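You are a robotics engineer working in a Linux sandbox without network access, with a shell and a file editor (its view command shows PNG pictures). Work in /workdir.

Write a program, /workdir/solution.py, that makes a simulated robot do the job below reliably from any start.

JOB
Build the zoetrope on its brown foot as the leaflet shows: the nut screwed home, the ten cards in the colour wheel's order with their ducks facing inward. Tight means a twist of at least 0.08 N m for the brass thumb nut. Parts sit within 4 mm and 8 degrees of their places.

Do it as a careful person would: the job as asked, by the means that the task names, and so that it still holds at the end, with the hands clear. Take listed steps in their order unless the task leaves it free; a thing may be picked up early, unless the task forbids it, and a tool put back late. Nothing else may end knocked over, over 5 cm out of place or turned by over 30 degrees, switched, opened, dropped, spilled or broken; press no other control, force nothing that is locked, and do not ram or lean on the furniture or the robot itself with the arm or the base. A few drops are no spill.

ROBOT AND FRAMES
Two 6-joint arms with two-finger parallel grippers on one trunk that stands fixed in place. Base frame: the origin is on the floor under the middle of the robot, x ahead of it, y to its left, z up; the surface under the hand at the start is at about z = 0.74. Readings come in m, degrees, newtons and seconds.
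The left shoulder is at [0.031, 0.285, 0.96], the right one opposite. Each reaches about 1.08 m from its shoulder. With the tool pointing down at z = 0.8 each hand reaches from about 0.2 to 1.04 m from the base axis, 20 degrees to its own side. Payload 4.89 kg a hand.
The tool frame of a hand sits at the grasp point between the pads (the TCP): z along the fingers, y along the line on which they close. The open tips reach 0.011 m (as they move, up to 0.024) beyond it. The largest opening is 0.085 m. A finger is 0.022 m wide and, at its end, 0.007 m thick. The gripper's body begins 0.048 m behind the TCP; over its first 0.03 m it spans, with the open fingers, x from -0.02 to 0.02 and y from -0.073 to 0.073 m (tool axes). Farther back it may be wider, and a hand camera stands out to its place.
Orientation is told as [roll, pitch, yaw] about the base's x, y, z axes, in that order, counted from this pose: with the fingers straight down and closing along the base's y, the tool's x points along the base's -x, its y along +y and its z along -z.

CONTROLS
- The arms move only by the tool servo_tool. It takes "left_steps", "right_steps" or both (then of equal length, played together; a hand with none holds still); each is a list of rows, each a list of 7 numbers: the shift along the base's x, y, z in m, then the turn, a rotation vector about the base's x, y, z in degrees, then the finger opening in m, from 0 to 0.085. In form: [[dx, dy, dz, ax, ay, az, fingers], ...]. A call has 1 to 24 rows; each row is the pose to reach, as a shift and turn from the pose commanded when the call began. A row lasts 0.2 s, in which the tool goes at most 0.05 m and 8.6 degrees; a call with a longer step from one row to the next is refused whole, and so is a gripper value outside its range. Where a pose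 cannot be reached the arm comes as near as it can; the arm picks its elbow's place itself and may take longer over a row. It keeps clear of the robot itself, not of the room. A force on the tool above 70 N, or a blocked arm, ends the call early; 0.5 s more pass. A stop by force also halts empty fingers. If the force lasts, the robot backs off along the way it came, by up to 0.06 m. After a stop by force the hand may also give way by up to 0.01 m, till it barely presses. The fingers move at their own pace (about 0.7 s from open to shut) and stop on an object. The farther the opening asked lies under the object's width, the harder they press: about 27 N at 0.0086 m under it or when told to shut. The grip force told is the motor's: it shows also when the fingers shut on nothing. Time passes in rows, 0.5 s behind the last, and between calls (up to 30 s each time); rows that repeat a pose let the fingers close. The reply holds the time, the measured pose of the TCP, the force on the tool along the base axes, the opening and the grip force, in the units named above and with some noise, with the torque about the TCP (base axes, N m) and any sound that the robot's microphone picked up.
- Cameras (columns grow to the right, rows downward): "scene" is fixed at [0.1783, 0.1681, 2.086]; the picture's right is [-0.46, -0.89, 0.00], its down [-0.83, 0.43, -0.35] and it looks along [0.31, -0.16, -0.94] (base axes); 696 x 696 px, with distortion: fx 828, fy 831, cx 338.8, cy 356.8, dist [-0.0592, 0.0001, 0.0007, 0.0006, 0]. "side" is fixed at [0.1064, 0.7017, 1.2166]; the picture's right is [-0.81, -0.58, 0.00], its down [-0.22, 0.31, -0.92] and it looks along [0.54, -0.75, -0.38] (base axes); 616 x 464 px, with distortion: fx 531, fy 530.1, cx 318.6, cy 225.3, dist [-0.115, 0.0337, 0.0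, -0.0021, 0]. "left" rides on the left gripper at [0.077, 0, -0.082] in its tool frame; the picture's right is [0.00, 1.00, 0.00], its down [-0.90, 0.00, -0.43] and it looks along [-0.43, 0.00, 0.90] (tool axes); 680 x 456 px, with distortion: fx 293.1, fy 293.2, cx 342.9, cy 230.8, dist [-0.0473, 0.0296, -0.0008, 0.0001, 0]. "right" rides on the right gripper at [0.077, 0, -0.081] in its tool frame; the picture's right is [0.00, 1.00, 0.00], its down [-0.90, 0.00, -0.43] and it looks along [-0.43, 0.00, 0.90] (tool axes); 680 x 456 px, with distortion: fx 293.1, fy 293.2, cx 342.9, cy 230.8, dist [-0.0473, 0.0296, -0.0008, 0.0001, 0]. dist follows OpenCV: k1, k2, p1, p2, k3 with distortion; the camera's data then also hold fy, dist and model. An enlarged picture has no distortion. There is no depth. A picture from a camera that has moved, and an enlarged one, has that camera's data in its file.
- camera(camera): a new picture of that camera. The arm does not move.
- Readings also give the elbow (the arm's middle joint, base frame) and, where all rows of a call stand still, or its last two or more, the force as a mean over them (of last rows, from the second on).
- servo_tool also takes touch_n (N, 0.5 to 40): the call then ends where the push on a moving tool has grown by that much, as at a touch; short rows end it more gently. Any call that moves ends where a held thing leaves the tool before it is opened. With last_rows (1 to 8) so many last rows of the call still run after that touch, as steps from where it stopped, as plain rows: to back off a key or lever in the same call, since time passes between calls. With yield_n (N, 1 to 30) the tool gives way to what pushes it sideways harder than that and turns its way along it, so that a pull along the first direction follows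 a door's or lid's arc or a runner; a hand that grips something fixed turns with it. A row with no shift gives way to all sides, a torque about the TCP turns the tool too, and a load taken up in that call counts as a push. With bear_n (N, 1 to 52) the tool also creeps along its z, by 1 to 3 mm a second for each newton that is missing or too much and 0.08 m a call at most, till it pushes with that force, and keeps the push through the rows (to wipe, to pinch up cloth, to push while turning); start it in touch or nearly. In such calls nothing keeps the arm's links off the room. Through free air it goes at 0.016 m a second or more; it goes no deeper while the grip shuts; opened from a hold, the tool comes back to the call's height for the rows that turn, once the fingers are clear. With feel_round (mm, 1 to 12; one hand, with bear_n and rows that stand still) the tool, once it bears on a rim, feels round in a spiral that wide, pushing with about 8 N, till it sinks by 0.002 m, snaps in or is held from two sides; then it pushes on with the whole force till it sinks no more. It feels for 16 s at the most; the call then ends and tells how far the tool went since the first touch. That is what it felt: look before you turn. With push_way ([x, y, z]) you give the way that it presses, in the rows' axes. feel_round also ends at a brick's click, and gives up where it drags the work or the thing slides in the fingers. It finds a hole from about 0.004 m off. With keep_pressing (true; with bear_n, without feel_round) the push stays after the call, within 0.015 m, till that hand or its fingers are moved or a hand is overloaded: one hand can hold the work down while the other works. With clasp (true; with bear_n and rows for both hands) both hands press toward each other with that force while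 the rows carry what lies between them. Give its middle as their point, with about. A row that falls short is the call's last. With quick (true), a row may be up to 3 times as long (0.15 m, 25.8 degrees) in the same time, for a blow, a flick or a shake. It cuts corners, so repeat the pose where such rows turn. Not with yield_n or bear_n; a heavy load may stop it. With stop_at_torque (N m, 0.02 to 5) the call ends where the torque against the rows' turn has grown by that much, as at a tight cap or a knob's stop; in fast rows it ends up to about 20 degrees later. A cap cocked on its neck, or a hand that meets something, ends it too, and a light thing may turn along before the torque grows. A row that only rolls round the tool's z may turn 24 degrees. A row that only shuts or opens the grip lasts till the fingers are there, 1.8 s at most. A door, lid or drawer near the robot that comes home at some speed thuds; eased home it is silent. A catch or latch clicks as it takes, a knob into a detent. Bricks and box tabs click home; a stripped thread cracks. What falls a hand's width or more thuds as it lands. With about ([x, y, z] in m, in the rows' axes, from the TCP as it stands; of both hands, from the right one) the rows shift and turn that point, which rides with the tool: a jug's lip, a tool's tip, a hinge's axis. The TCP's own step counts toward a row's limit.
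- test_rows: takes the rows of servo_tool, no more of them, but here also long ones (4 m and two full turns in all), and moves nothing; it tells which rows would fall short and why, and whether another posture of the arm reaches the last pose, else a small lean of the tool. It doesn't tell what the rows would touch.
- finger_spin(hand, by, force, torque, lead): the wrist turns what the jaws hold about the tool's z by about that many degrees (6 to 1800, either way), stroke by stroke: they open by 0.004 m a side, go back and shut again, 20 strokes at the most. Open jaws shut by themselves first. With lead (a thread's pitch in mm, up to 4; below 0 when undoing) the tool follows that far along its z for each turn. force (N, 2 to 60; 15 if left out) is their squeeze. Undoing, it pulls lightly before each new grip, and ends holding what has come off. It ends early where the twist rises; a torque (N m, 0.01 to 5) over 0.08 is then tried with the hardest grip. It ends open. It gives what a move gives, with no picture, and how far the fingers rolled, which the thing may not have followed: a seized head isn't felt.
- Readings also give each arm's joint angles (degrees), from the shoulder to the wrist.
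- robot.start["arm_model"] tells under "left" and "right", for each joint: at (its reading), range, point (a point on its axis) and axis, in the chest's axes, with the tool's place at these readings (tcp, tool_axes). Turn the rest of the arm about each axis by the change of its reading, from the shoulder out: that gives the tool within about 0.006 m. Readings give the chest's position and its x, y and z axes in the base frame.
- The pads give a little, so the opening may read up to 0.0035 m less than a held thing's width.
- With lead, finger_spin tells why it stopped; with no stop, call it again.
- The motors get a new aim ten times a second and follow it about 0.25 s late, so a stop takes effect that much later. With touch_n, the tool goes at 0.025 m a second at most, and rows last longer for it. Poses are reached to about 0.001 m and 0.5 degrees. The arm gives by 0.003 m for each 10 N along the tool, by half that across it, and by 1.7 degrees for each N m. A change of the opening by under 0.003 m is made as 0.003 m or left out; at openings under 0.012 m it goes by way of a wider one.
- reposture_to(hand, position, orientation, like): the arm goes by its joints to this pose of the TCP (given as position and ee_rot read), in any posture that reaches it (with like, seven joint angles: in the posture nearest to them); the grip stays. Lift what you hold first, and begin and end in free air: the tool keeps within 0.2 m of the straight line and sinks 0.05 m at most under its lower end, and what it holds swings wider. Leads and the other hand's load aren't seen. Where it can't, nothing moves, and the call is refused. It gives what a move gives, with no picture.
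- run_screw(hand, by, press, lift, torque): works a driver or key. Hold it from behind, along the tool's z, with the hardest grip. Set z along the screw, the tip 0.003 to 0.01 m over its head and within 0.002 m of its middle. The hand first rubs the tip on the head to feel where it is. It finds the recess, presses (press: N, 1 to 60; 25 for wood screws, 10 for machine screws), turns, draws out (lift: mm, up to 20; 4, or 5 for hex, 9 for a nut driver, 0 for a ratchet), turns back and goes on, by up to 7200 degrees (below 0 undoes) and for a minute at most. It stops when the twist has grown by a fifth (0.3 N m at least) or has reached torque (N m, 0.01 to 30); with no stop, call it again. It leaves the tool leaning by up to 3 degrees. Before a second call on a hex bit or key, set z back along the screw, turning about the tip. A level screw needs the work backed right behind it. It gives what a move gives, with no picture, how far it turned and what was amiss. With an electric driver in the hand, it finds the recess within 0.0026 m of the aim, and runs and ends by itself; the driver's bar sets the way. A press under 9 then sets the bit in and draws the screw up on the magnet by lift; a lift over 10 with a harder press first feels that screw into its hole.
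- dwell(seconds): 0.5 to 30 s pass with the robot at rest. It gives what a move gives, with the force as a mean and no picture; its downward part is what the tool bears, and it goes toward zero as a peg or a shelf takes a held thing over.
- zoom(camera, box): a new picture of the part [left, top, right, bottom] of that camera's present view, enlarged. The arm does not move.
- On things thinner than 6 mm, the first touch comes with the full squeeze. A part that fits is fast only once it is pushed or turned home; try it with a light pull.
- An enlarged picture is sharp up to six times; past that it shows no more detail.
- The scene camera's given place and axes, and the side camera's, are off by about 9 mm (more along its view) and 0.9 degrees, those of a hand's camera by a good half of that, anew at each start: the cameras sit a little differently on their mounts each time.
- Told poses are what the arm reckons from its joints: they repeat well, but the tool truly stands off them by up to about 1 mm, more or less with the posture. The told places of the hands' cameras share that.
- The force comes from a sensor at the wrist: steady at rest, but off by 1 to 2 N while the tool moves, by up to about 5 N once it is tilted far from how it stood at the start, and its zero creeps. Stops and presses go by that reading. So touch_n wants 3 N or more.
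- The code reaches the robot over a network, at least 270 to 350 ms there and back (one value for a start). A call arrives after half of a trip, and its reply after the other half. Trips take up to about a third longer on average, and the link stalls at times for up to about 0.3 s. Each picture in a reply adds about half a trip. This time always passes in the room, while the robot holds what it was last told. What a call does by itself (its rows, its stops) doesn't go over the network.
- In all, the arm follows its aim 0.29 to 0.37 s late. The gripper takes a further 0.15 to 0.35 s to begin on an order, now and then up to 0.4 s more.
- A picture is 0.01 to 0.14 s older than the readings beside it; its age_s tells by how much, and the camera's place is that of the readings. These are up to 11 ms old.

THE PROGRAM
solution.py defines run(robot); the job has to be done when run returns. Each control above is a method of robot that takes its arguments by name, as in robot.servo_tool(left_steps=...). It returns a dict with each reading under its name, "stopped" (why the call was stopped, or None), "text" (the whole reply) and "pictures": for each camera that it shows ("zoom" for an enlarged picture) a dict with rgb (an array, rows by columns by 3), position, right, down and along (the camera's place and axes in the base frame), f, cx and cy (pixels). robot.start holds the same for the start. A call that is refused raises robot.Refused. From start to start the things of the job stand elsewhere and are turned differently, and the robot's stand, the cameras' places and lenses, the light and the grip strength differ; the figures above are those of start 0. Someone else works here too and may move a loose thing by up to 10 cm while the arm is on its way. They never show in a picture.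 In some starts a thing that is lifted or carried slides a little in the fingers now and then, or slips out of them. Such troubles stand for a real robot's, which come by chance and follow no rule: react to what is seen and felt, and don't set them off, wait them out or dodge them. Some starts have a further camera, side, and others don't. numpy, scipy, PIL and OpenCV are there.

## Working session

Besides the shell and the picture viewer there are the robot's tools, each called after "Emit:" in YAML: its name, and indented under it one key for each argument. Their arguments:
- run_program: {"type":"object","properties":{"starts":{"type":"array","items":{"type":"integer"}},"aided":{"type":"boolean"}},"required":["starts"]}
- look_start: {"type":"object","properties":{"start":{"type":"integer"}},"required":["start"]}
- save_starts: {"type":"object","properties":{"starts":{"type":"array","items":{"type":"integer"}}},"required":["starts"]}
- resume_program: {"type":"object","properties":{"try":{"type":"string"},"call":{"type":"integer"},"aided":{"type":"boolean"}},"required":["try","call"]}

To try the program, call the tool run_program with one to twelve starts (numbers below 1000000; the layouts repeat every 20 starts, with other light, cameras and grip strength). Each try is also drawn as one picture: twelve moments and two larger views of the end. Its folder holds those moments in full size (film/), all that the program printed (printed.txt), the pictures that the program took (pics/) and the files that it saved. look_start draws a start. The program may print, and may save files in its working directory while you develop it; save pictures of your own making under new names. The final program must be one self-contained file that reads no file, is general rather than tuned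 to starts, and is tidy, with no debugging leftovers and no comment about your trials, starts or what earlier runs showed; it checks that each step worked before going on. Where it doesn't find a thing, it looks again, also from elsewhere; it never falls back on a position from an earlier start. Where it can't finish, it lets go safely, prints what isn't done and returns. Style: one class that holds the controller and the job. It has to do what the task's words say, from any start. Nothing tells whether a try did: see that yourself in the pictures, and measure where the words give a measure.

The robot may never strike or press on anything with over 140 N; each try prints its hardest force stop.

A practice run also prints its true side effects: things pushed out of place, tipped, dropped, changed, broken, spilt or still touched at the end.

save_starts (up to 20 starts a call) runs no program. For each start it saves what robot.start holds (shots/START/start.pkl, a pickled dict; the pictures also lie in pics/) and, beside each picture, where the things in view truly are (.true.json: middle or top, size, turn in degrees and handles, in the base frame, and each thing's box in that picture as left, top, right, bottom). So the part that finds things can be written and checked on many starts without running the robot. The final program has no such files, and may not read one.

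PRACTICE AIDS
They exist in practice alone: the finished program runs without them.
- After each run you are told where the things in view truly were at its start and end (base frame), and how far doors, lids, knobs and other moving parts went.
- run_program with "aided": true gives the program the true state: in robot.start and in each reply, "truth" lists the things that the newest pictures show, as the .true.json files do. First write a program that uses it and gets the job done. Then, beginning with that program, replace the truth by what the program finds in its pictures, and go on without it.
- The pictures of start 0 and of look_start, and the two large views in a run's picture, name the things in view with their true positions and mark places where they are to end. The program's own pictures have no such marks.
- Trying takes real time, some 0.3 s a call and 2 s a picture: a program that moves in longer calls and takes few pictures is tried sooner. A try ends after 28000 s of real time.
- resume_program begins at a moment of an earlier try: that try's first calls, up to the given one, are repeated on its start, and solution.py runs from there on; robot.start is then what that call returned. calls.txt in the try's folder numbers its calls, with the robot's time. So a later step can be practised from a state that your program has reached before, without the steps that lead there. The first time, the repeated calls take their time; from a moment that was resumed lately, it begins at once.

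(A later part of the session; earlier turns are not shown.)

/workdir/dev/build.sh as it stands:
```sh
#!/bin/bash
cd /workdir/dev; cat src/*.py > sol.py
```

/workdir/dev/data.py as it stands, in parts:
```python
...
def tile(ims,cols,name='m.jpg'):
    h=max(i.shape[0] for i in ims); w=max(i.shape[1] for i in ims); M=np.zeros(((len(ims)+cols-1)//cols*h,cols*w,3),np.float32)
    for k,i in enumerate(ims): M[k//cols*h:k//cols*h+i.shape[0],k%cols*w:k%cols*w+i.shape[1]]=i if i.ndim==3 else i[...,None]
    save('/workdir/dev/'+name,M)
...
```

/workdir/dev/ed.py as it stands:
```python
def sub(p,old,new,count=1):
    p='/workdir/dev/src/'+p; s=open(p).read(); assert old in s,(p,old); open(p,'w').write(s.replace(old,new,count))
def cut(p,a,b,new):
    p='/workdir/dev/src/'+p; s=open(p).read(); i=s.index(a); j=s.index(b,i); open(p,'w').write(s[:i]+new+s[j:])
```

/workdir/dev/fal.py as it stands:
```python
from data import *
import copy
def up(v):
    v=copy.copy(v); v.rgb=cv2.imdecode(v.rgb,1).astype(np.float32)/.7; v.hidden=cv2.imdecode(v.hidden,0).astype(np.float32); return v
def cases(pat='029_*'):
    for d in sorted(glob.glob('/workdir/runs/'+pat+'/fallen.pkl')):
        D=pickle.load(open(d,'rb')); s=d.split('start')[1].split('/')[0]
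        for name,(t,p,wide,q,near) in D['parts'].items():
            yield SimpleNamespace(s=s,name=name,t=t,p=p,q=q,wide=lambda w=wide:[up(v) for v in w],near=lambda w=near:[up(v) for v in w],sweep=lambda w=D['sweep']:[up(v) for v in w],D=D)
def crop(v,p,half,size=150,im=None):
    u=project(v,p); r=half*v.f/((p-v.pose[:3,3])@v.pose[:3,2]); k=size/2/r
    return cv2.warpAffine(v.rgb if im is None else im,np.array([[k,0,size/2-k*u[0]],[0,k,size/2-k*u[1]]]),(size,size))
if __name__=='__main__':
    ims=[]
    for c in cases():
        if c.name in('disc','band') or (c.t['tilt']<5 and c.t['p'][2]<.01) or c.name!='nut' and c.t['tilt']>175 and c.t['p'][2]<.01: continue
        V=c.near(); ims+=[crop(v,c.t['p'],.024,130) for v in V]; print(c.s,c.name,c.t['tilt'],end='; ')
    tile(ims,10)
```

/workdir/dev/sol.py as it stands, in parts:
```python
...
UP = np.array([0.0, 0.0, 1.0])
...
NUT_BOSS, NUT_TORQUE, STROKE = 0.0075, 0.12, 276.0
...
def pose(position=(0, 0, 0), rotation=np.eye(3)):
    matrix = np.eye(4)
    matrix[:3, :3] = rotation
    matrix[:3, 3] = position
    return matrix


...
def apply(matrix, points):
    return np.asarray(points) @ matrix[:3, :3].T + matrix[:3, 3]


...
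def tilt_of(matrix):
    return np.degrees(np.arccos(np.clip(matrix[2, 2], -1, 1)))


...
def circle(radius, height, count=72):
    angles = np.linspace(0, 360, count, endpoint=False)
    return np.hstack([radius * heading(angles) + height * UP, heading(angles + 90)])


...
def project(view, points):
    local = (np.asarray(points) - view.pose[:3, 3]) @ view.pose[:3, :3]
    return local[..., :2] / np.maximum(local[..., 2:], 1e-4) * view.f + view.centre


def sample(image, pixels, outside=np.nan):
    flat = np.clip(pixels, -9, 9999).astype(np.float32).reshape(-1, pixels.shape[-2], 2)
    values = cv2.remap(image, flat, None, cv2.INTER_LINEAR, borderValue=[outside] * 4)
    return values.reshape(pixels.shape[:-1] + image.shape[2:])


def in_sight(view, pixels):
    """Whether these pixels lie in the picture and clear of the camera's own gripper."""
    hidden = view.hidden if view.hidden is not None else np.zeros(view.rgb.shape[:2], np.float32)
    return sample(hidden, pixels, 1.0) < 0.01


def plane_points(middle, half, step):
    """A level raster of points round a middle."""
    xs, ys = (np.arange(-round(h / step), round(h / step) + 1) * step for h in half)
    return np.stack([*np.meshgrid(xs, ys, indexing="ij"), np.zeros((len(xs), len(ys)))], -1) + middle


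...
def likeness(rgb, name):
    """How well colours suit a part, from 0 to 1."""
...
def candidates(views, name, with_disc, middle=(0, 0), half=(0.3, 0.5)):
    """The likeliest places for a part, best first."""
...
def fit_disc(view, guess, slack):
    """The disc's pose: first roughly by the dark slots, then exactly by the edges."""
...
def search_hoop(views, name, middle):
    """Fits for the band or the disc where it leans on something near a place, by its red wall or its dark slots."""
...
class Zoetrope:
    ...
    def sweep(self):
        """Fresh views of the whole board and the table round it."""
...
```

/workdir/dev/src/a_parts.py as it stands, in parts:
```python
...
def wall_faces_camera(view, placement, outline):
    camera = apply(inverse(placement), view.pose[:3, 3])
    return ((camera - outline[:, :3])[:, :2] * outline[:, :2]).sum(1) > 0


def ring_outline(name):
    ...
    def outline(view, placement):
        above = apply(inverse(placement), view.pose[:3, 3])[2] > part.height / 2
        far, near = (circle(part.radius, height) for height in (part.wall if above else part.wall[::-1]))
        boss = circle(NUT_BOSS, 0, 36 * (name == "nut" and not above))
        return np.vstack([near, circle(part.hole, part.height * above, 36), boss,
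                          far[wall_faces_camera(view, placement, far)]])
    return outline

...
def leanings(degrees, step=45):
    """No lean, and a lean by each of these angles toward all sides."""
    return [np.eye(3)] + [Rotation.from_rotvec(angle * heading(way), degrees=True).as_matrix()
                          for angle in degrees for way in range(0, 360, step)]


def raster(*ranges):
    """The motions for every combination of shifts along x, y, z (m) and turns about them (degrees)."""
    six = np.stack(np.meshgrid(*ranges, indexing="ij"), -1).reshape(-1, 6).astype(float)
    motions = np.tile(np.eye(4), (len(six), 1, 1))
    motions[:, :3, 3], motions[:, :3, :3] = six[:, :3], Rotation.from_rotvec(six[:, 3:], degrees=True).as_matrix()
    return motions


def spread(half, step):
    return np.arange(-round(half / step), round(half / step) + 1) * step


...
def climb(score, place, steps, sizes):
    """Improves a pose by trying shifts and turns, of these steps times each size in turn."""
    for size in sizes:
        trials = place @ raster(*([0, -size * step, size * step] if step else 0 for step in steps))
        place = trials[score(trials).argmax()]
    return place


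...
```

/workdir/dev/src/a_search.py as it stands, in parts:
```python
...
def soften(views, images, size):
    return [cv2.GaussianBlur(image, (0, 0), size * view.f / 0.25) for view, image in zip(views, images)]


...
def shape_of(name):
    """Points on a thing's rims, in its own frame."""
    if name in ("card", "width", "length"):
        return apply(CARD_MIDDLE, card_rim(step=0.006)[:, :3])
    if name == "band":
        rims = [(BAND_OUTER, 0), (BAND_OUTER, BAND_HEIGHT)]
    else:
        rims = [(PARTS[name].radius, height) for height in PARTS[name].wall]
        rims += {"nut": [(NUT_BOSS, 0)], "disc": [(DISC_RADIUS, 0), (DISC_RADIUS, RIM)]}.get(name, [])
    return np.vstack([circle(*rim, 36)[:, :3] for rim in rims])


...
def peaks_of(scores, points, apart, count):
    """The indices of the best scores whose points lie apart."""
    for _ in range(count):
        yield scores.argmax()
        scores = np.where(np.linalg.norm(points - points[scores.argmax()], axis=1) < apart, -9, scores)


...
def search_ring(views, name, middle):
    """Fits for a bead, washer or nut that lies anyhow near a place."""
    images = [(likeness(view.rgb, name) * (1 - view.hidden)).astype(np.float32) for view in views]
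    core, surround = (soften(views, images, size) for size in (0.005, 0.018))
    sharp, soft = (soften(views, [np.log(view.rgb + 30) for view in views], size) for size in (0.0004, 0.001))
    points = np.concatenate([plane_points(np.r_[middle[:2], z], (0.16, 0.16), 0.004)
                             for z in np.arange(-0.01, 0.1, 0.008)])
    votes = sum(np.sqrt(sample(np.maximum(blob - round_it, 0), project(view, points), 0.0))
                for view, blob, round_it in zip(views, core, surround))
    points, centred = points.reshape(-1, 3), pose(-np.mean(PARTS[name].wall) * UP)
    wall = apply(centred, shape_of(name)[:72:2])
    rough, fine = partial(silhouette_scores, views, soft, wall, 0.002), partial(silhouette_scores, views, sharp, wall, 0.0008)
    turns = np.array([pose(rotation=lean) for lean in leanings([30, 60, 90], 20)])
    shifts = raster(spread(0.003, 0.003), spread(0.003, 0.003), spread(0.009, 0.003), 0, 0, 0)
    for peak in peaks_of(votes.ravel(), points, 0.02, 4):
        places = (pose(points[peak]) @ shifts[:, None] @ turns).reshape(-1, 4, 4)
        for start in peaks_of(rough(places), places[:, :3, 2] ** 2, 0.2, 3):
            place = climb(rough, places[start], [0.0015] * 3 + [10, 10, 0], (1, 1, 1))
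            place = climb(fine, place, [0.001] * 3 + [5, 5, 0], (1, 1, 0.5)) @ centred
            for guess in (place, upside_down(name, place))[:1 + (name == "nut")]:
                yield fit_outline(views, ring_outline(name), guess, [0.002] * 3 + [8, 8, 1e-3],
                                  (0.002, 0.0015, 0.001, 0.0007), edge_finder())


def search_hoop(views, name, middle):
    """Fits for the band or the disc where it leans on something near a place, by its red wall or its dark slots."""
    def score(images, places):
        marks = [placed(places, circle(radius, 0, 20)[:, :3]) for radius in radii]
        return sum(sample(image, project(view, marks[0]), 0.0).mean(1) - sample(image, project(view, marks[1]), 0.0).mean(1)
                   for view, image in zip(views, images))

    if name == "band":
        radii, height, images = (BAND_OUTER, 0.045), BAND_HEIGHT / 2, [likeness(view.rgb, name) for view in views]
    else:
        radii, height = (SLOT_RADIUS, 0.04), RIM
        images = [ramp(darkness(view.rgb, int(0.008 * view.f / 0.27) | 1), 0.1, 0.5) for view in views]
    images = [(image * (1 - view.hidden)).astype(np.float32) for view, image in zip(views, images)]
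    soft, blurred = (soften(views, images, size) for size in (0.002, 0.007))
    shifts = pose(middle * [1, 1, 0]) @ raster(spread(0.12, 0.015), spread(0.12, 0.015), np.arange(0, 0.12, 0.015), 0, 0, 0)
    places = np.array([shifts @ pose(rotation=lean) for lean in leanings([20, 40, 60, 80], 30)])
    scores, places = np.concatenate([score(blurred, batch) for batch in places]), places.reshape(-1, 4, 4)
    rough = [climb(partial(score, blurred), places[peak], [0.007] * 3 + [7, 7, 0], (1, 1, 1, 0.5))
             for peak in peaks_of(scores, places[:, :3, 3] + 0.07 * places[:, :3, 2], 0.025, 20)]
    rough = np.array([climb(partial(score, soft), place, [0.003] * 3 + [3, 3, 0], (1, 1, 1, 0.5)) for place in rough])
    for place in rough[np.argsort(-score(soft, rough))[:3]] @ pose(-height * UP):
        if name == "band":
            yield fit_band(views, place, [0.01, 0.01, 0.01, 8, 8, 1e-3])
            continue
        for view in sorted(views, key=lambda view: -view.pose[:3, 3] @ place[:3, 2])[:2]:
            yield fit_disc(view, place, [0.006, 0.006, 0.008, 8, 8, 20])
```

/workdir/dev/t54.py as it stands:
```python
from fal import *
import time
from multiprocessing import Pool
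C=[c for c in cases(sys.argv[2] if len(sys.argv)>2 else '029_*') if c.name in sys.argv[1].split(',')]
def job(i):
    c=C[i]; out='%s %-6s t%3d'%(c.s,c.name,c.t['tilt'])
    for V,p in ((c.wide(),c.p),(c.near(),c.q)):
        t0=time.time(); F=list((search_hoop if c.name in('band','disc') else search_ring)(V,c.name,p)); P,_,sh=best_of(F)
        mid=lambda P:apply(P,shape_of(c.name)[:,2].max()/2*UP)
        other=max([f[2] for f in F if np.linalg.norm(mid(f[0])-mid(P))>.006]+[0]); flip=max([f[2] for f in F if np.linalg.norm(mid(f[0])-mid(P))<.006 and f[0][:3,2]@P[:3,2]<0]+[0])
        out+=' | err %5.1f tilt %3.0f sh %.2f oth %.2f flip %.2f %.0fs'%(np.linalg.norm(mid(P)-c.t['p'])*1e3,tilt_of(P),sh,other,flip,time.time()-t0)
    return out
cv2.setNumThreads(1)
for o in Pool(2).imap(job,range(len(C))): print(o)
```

View /workdir/dev/m.jpg

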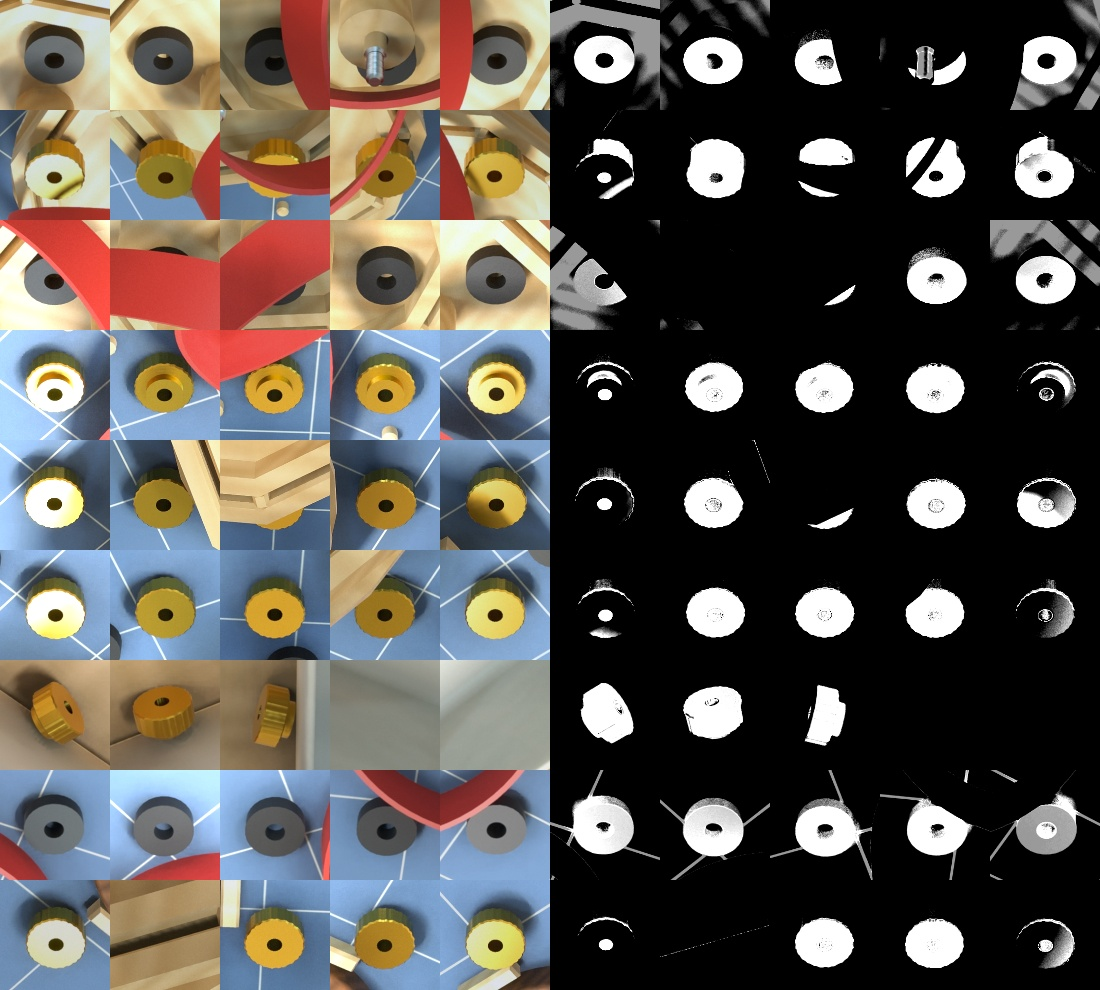

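```bash
cd /workdir/dev; export OMP_NUM_THREADS=1 OPENBLAS_NUM_THREADS=1; python3 - <<'E'
from ed import *
sub('a_parts.py','''        boss = circle(NUT_BOSS, 0, 36 * (name == "nut" and not above))
        return np.vstack([near, circle(part.hole, part.height * above, 36), boss,
                          far[wall_faces_camera(view, placement, far)]])
''','''        return np.vstack([near, circle(part.hole, part.height * above, 36), far[wall_faces_camera(view, placement, far)]])
''')
cut('a_search.py','    turns = np.array([pose(rotation=lean) for lean in leanings([30, 60, 90], 20)])','            place = climb(fine','''    turns = np.array([pose(rotation=lean) for lean in leanings([30, 60, 90], 20)])
    shifts = raster(spread(0.004, 0.002), spread(0.004, 0.002), spread(0.009, 0.003), 0, 0, 0)
    for peak in peaks_of(votes.ravel(), points, 0.02, 4):
        places = (pose(points[peak]) @ shifts[:, None] @ turns).reshape(-1, 4, 4)
        level_first = rough(places) + 9 * (places[:, 2, 2] == 1)
        for start in peaks_of(level_first, places[:, :3, 2] ** 2, 0.2, 4):
            place = climb(rough, places[start], [0.0015] * 3 + [5, 5, 0], (1, 1))
''')
E
./build.sh;  time python3 t54.py nut,washer,bead
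```

```text
2016 washer t 90 | err   0.5 tilt  90 sh 0.78 oth 0.25 flip 0.00 2s | err   0.4 tilt  90 sh 0.74 oth 0.39 flip 0.00 2s
2016 nut    t  0 | err   0.6 tilt   0 sh 0.69 oth 0.37 flip 0.63 3s | err   0.4 tilt   0 sh 0.77 oth 0.24 flip 0.59 3s
2018 washer t  0 | err   0.7 tilt   0 sh 0.65 oth 0.24 flip 0.28 2s | err   0.6 tilt   0 sh 0.88 oth 0.27 flip 0.00 2s
2018 nut    t180 | err   0.5 tilt 177 sh 0.56 oth 0.33 flip 0.55 2s | err   0.5 tilt 180 sh 0.66 oth 0.29 flip 0.55 3s
2028 washer t  1 | err   0.8 tilt   2 sh 0.54 oth 0.29 flip 0.00 2s | err   0.7 tilt   1 sh 0.62 oth 0.13 flip 0.00 2s
2028 nut    t  1 | err   0.8 tilt   1 sh 0.49 oth 0.26 flip 0.46 2s | err   0.7 tilt   1 sh 0.67 oth 0.17 flip 0.54 3s
2040 washer t  0 | err   0.5 tilt   1 sh 0.37 oth 0.29 flip 0.13 2s | err   0.4 tilt   0 sh 0.49 oth 0.24 flip 0.15 2s
2040 nut    t180 | err   0.6 tilt 176 sh 0.56 oth 0.34 flip 0.52 2s | err   0.6 tilt 180 sh 0.68 oth 0.24 flip 0.53 3s
2047 washer t 90 | err   0.2 tilt  90 sh 0.53 oth 0.29 flip 0.28 2s | err   0.2 tilt  90 sh 0.60 oth 0.17 flip 0.00 2s
2047 nut    t  0 | err   0.6 tilt   1 sh 0.60 oth 0.29 flip 0.52 2s | err   0.6 tilt   0 sh 0.66 oth 0.26 flip 0.50 3s
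2048 bead   t 90 | err   0.5 tilt  90 sh 0.65 oth 0.22 flip 0.29 2s | err   0.5 tilt  90 sh 0.77 oth 0.21 flip 0.16 2s
2048 washer t  0 | err   0.6 tilt   0 sh 0.62 oth 0.40 flip 0.00 2s | err   0.4 tilt   0 sh 0.86 oth 0.26 flip 0.00 2s
2048 nut    t  0 | err   0.8 tilt   1 sh 0.48 oth 0.31 flip 0.45 3s | err   0.4 tilt   0 sh 0.71 oth 0.21 flip 0.59 3s
2052 washer t  0 | err   0.5 tilt   0 sh 0.63 oth 0.32 flip 0.00 2s | err   0.3 tilt   0 sh 0.81 oth 0.14 flip 0.24 2s
2052 nut    t 90 | err   0.4 tilt  88 sh 0.48 oth 0.32 flip 0.40 3s | err   0.4 tilt  89 sh 0.62 oth 0.24 flip 0.51 3s
2053 bead   t 90 | err   0.8 tilt  88 sh 0.75 oth 0.30 flip 0.34 2s | err   0.8 tilt  90 sh 0.72 oth 0.20 flip 0.18 2s
2053 washer t  0 | err   0.7 tilt   0 sh 0.60 oth 0.23 flip 0.22 2s | err   0.6 tilt   0 sh 0.74 oth 0.16 flip 0.17 2s
2053 nut    t 90 | err 457.1 tilt  81 sh 0.25 oth 0.24 flip 0.23 2s | err   0.5 tilt  89 sh 0.40 oth 0.21 flip 0.30 3s
2077 washer t180 | err 274.1 tilt  59 sh 0.26 oth 0.22 flip 0.00 2s | err   0.8 tilt   0 sh 0.72 oth 0.25 flip 0.00 2s
2077 nut    t  0 | err   0.6 tilt   2 sh 0.52 oth 0.29 flip 0.50 2s | err   0.7 tilt   0 sh 0.58 oth 0.17 flip 0.47 3s
2092 washer t  0 | err   0.4 tilt   0 sh 0.91 oth 0.44 flip 0.20 2s | err   0.4 tilt   0 sh 0.86 oth 0.19 flip 0.00 2s
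2092 nut    t180 | err   0.5 tilt 180 sh 0.87 oth 0.49 flip 0.68 2s | err   0.6 tilt 180 sh 0.83 oth 0.24 flip 0.64 3s
real	0m52.237s
user	1m30.176s
sys	0m8.673s
```

```bash
cd /workdir/dev; export OMP_NUM_THREADS=1 OPENBLAS_NUM_THREADS=1; cat > t57.py <<'E'
from fal import *
import sol
C=[c for c in cases() if c.name=='disc']
ims=[]
for c in C:
    for V,p in ((c.wide(),c.p),(c.near(),c.q)):
        G=[]
        def fd(view,place,slack): G.append(place); return fit_disc(view,place,slack)
        sol.fit_disc=fd
        F=list(search_hoop(V,'disc',p)); 
        if V[0].f<1e9: print(c.s,c.t['tilt'],[(round(np.linalg.norm(apply(g,[0,0,.02])-c.t['p'])*1e3),round(tilt_of(g))) for g in G[::2]],np.round([f[2] for f in F],2))
    ims+=[crop(v,c.t['p'],.1,200) for v in V]
tile(ims,5)
E
python3 t57.py
```

```text
2048 54 [(9, 49), (8, 48), (11, 50)] [0.62 0.61 0.62 0.65 0.62 0.57]
2048 54 [(16, 43), (15, 43), (15, 43)] [0.2  0.19 0.2  0.22 0.2  0.21]
2052 56 [(2, 55), (2, 52), (14, 65)] [0.72 0.68 0.71 0.68 0.25 0.43]
2052 56 [(13, 58), (13, 57), (20, 55)] [0.31 0.63 0.3  0.76 0.28 0.3 ]
2053 47 [(22, 37), (89, 35), (14, 36)] [0.2  0.21 0.15 0.16 0.2  0.35]
2053 47 [(19, 36), (20, 37), (13, 40)] [0.17 0.28 0.18 0.22 0.18 0.23]
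2077 56 [(73, 75), (6, 63), (71, 98)] [0.16 0.18 0.62 0.64 0.15 0.13]
2077 56 [(2, 55), (2, 56), (2, 54)] [0.58 0.43 0.59 0.58 0.58 0.5 ]
2092 42 [(1, 39), (4, 40), (20, 48)] [0.71 0.69 0.71 0.69 0.26 0.21]
2092 42 [(17, 46), (11, 35), (12, 35)] [0.21 0.25 0.27 0.3  0.21 0.3 ]
```

View /workdir/dev/m.jpg

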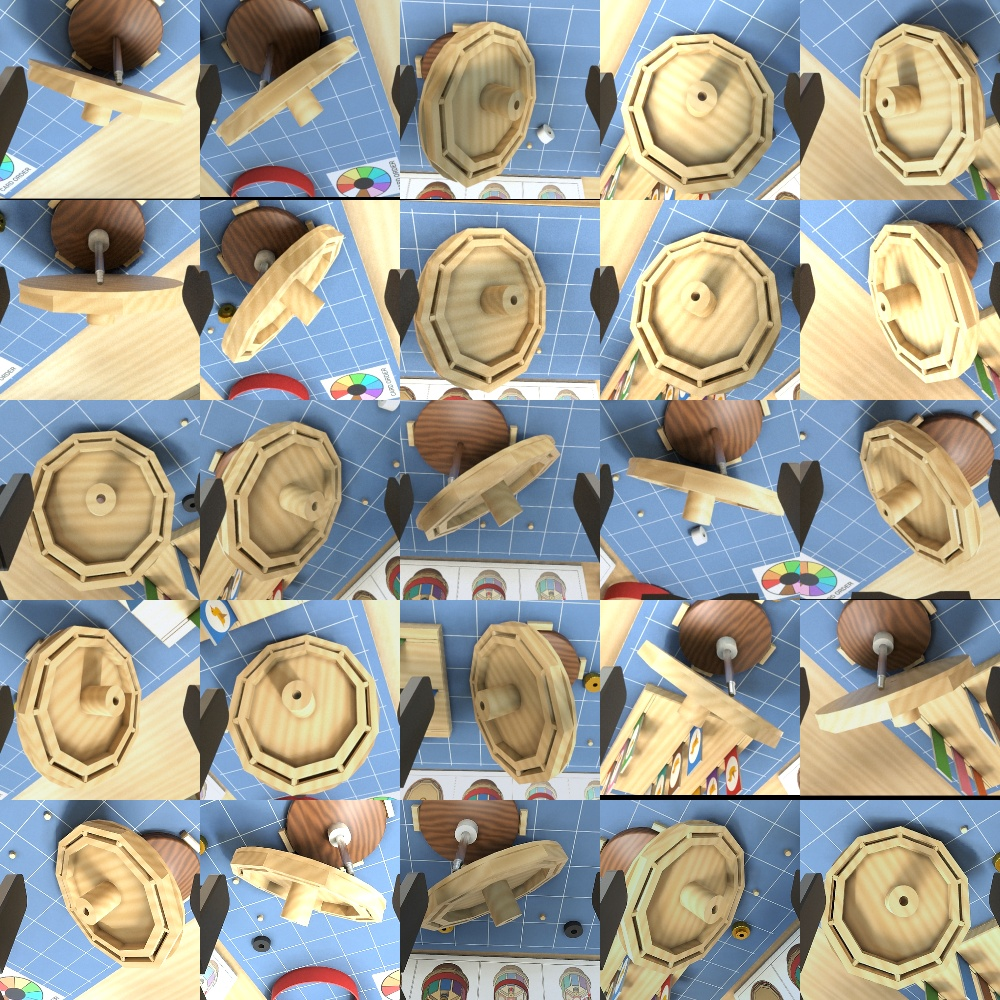

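```bash
cd /workdir/dev; export OMP_NUM_THREADS=1 OPENBLAS_NUM_THREADS=1; python3 - <<'E'
from ed import *
cut('a_search.py','    for place in rough[np.argsort(-score(soft, rough))[:3]] @ pose(-height * UP):','XXXX' if 0 else '        if name == "band":\n            yield fit_band','''    levels = soften(views, [np.log(view.rgb + 30) for view in views], 0.002)
    for place in rough[np.argsort(-score(soft, rough))[:4]] @ pose(-height * UP):
''')
sub('a_search.py','''        for view in sorted(views, key''','''        for width in (0.012, 0.006, 0.003):
            place = climb(partial(silhouette_scores, views, levels, 0.975 * shape_of(name), width), place,
                          [0.5 * width] * 3 + [500 * width] * 2 + [0], (1, 1, 0.5))
        for view in sorted(views, key''')
E
./build.sh; python3 t57.py
```

```text
2048 54 [(17, 42), (20, 43), (22, 38), (77, 67)] [0.26 0.27 0.25 0.24 0.26 0.25 0.18 0.14]
2048 54 [(2, 54), (15, 51), (15, 53), (21, 53)] [0.61 0.63 0.25 0.22 0.25 0.24 0.25 0.31]
2052 56 [(1, 56), (20, 59), (35, 76), (19, 58)] [0.72 0.68 0.21 0.32 0.19 0.19 0.22 0.27]
2052 56 [(2, 55), (3, 55), (2, 56), (2, 55)] [0.7  0.76 0.71 0.77 0.71 0.76 0.7  0.77]
2053 47 [(25, 60), (80, 52), (8, 46), (13, 47)] [0.19 0.21 0.17 0.17 0.41 0.5  0.24 0.28]
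2053 47 [(6, 48), (4, 48), (4, 47), (3, 47)] [0.55 0.56 0.55 0.56 0.55 0.55 0.55 0.56]
2077 56 [(68, 69), (2, 54), (62, 92), (62, 40)] [0.15 0.15 0.62 0.64 0.16 0.14 0.16 0.18]
2077 56 [(2, 56), (2, 56), (3, 56), (2, 56)] [0.58 0.43 0.59 0.55 0.58 0.55 0.58 0.55]
2092 42 [(13, 43), (22, 55), (38, 40), (23, 54)] [0.71 0.29 0.21 0.2  0.24 0.2  0.22 0.19]
2092 42 [(5, 42), (4, 42), (7, 45), (5, 42)] [0.64 0.7  0.64 0.7  0.64 0.7  0.64 0.7 ]
```

```bash
cd /workdir/dev; export OMP_NUM_THREADS=1 OPENBLAS_NUM_THREADS=1; cat > t58.py <<'E'
from fal import *
import io,contextlib
from multiprocessing import Pool
C=[c for c in cases() if c.t['tilt']>8 or c.name not in('disc','band') and c.t['p'][2]>.012]
def job(i):
    c=C[i]; V=c.sweep()
    with contextlib.redirect_stdout(io.StringIO()): P=candidates(V,c.name,'disc' in c.D['done'])
    d=[np.linalg.norm((p-c.t['p'])[:2]) for p in P]; lim=.1 if c.name in('disc','band') else .04
    out='%s %-6s t%3d %s rank %s of %d'%(c.s,c.name,c.t['tilt'],(c.t['p']*1e3).round(),next((k for k,x in enumerate(d) if x<lim),None),len(P))
    if c.name not in('disc','band'):
        views=V; name=c.name
        images = [(likeness(view.rgb, name) * (1 - view.hidden)).astype(np.float32) for view in views]
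        core, surround = (soften(views, images, size) for size in (0.005, 0.018))
        points = np.concatenate([plane_points(np.r_[0,0, z], (0.3, 0.5), 0.004) for z in np.arange(-0.01, 0.1, 0.008)])
        votes = sum(np.sqrt(sample(np.maximum(blob - round_it, 0), project(view, points), 0.0)) for view, blob, round_it in zip(views, core, surround))
        n=sum(in_sight(view,project(view,points)) for view in views)
        points=points.reshape(-1,3)
        for vv in (votes,votes/np.sqrt(n+1),votes/(n+2)):
            P=[points[p] for p in peaks_of(vv.ravel(), points*[1,1,0], 0.04, 10)]
            out+=' | %s'%next((k for k,p in enumerate(P) if np.linalg.norm((p-c.t['p'])[:2])<.04),None)
    return out
cv2.setNumThreads(1)
for o in Pool(2).imap(job,range(len(C))): print(o)
E
time python3 t58.py; grep -h '^plan' ../runs/02[5-7]_*/dbg.txt 2>/dev/null | grep -v -e card -e width -e length | sed 's/.*plan \([a-z]*\).*clear \([-0-9.]*\) spare \([0-9]*\).*/\1 \2 \3/' | sort -k2 -n | head -8
```

```text
2016 washer t 90 [130. -77.  12.] rank 0 of 20 | 0 | 0 | 0
2016 band   t 36 [-96.  34.  54.] rank 0 of 7
2018 nut    t180 [ 11. -96.   7.] rank 1 of 5 | 0 | 0 | 0
2018 band   t 36 [-58.  52.  53.] rank 0 of 8
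2028 washer t  1 [-40. -29.  48.] rank 0 of 31 | 1 | 3 | 7
2028 nut    t  1 [-3. 22. 61.] rank 1 of 7 | 0 | 0 | 0
2028 band   t 37 [-85.  41.  54.] rank 0 of 5
2040 washer t  0 [-20.   1.  48.] rank 0 of 26 | 0 | 3 | None
2040 nut    t180 [69. 56.  7.] rank 1 of 7 | 0 | 0 | 0
2040 band   t 35 [-23.  37.  53.] rank 0 of 7
2047 washer t 90 [-25. -86.  12.] rank 0 of 23 | 1 | 2 | 4
2047 band   t 38 [-106.   19.   55.] rank 0 of 5
2048 bead   t 90 [ 48. 119.  10.] rank 7 of 27 | 2 | 3 | 3
2048 disc   t 54 [-77.  43.  75.] rank 0 of 2
2052 nut    t 90 [35. 69. 13.] rank 0 of 6 | 0 | 0 | 0
2052 disc   t 56 [-90.  31.  76.] rank 0 of 5
2053 bead   t 90 [ 21. 166.  10.] rank 2 of 26 | 4 | 4 | 4
2053 nut    t 90 [116. 451.  -3.] rank 0 of 4 | 1 | 0 | 0
2053 disc   t 47 [-24.  45.  71.] rank None of 3
2077 washer t180 [ 39. 214.   4.] rank 0 of 25 | 0 | 0 | 0
2077 disc   t 56 [-70. -42.  76.] rank 1 of 2
2092 nut    t180 [102. -37.   7.] rank 0 of 7 | 0 | 0 | 0
2092 disc   t 42 [-2. 37. 67.] rank 0 of 3
real	0m28.701s
user	0m53.630s
sys	0m2.321s
```

```bash
cd /workdir/dev; grep -h '^plan' ../runs/02[0-9]_*/dbg.txt 2>/dev/null | grep -v -e card -e width -e length | sed 's/.*plan \([a-z]*\).*clear \([-0-9.]*\) spare \([0-9]*\).*/\1 \2 \3/' > /tmp/p.txt; wc -l /tmp/p.txt; sort -k2 -n /tmp/p.txt | head -8 | tr '\n' ';'; echo; sort -k3 -n /tmp/p.txt | head -12| tr '\n' ';'; echo; grep -h ' measure ' ../runs/02[0-9]_*/dbg.txt | sed 's/.*measure \([a-z]*\).*share \([0-9.]*\).*/\1 \2/' | sort -k1,1 -k2n | awk '{a[$1]=a[$1]" "$2; n[$1]++} END{for(k in a) print k, n[k], substr(a[k],1,260)}'; du -sh ../runs; df -h /workdir | tail -1
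```

```text
107 /tmp/p.txt
bead 0.0 116;nut 1.9 151;nut 1.9 151;nut 1.9 151;nut 1.9 151;nut 3.5 158;bead 4.2 118;bead 5.2 82;
bead 30.6 18;bead 30.7 18;washer 15.3 19;washer 15.3 19;nut 21.3 25;nut 21.3 25;bead 20.3 37;bead 20.4 37;band 19.6 40;band 19.8 40;bead 33.1 42;nut 8.9 45;
washer 34  0.88 0.88 0.90 0.91 0.92 0.92 0.93 0.93 0.94 0.94 0.94 0.94 0.95 0.96 0.96 0.96 0.96 0.96 0.97 0.97 0.97 0.97 0.97 0.97 0.97 0.97 0.97 0.98 0.98 0.98 0.99 0.99 0.99 0.99
nut 70  0.13 0.18 0.19 0.19 0.22 0.22 0.22 0.23 0.23 0.23 0.25 0.26 0.26 0.30 0.36 0.38 0.39 0.40 0.40 0.41 0.42 0.42 0.42 0.42 0.42 0.43 0.51 0.51 0.52 0.52 0.60 0.69 0.71 0.71 0.72 0.72 0.73 0.74 0.79 0.84 0.84 0.84 0.84 0.85 0.86 0.86 0.86 0.86 0.87 0.87 0.87 0.88
bead 59  0.13 0.14 0.14 0.14 0.15 0.16 0.19 0.91 0.95 0.95 0.96 0.96 0.96 0.96 0.97 0.97 0.97 0.97 0.97 0.97 0.97 0.97 0.97 0.98 0.98 0.98 0.98 0.98 0.98 0.98 0.98 0.98 0.98 0.98 0.99 0.99 0.99 0.99 0.99 0.99 0.99 0.99 0.99 0.99 0.99 0.99 0.99 0.99 0.99 0.99 0.99 0.99
disc 62  0.06 0.09 0.10 0.12 0.13 0.13 0.14 0.14 0.15 0.15 0.16 0.16 0.16 0.17 0.19 0.21 0.21 0.21 0.58 0.60 0.61 0.62 0.63 0.64 0.65 0.66 0.67 0.67 0.68 0.69 0.70 0.70 0.75 0.77 0.77 0.79 0.79 0.81 0.82 0.82 0.82 0.82 0.83 0.83 0.83 0.83 0.83 0.84 0.84 0.84 0.84 0.84
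band 34  0.02 0.05 0.06 0.06 0.09 0.10 0.15 0.21 0.25 0.45 0.51 0.57 0.61 0.64 0.65 0.67 0.68 0.68 0.70 0.71 0.72 0.73 0.74 0.74 0.75 0.75 0.76 0.77 0.78 0.79 0.81 0.81 0.82 0.96
10G	../runs
/dev/vda        252G   13G   69G  16% /
```

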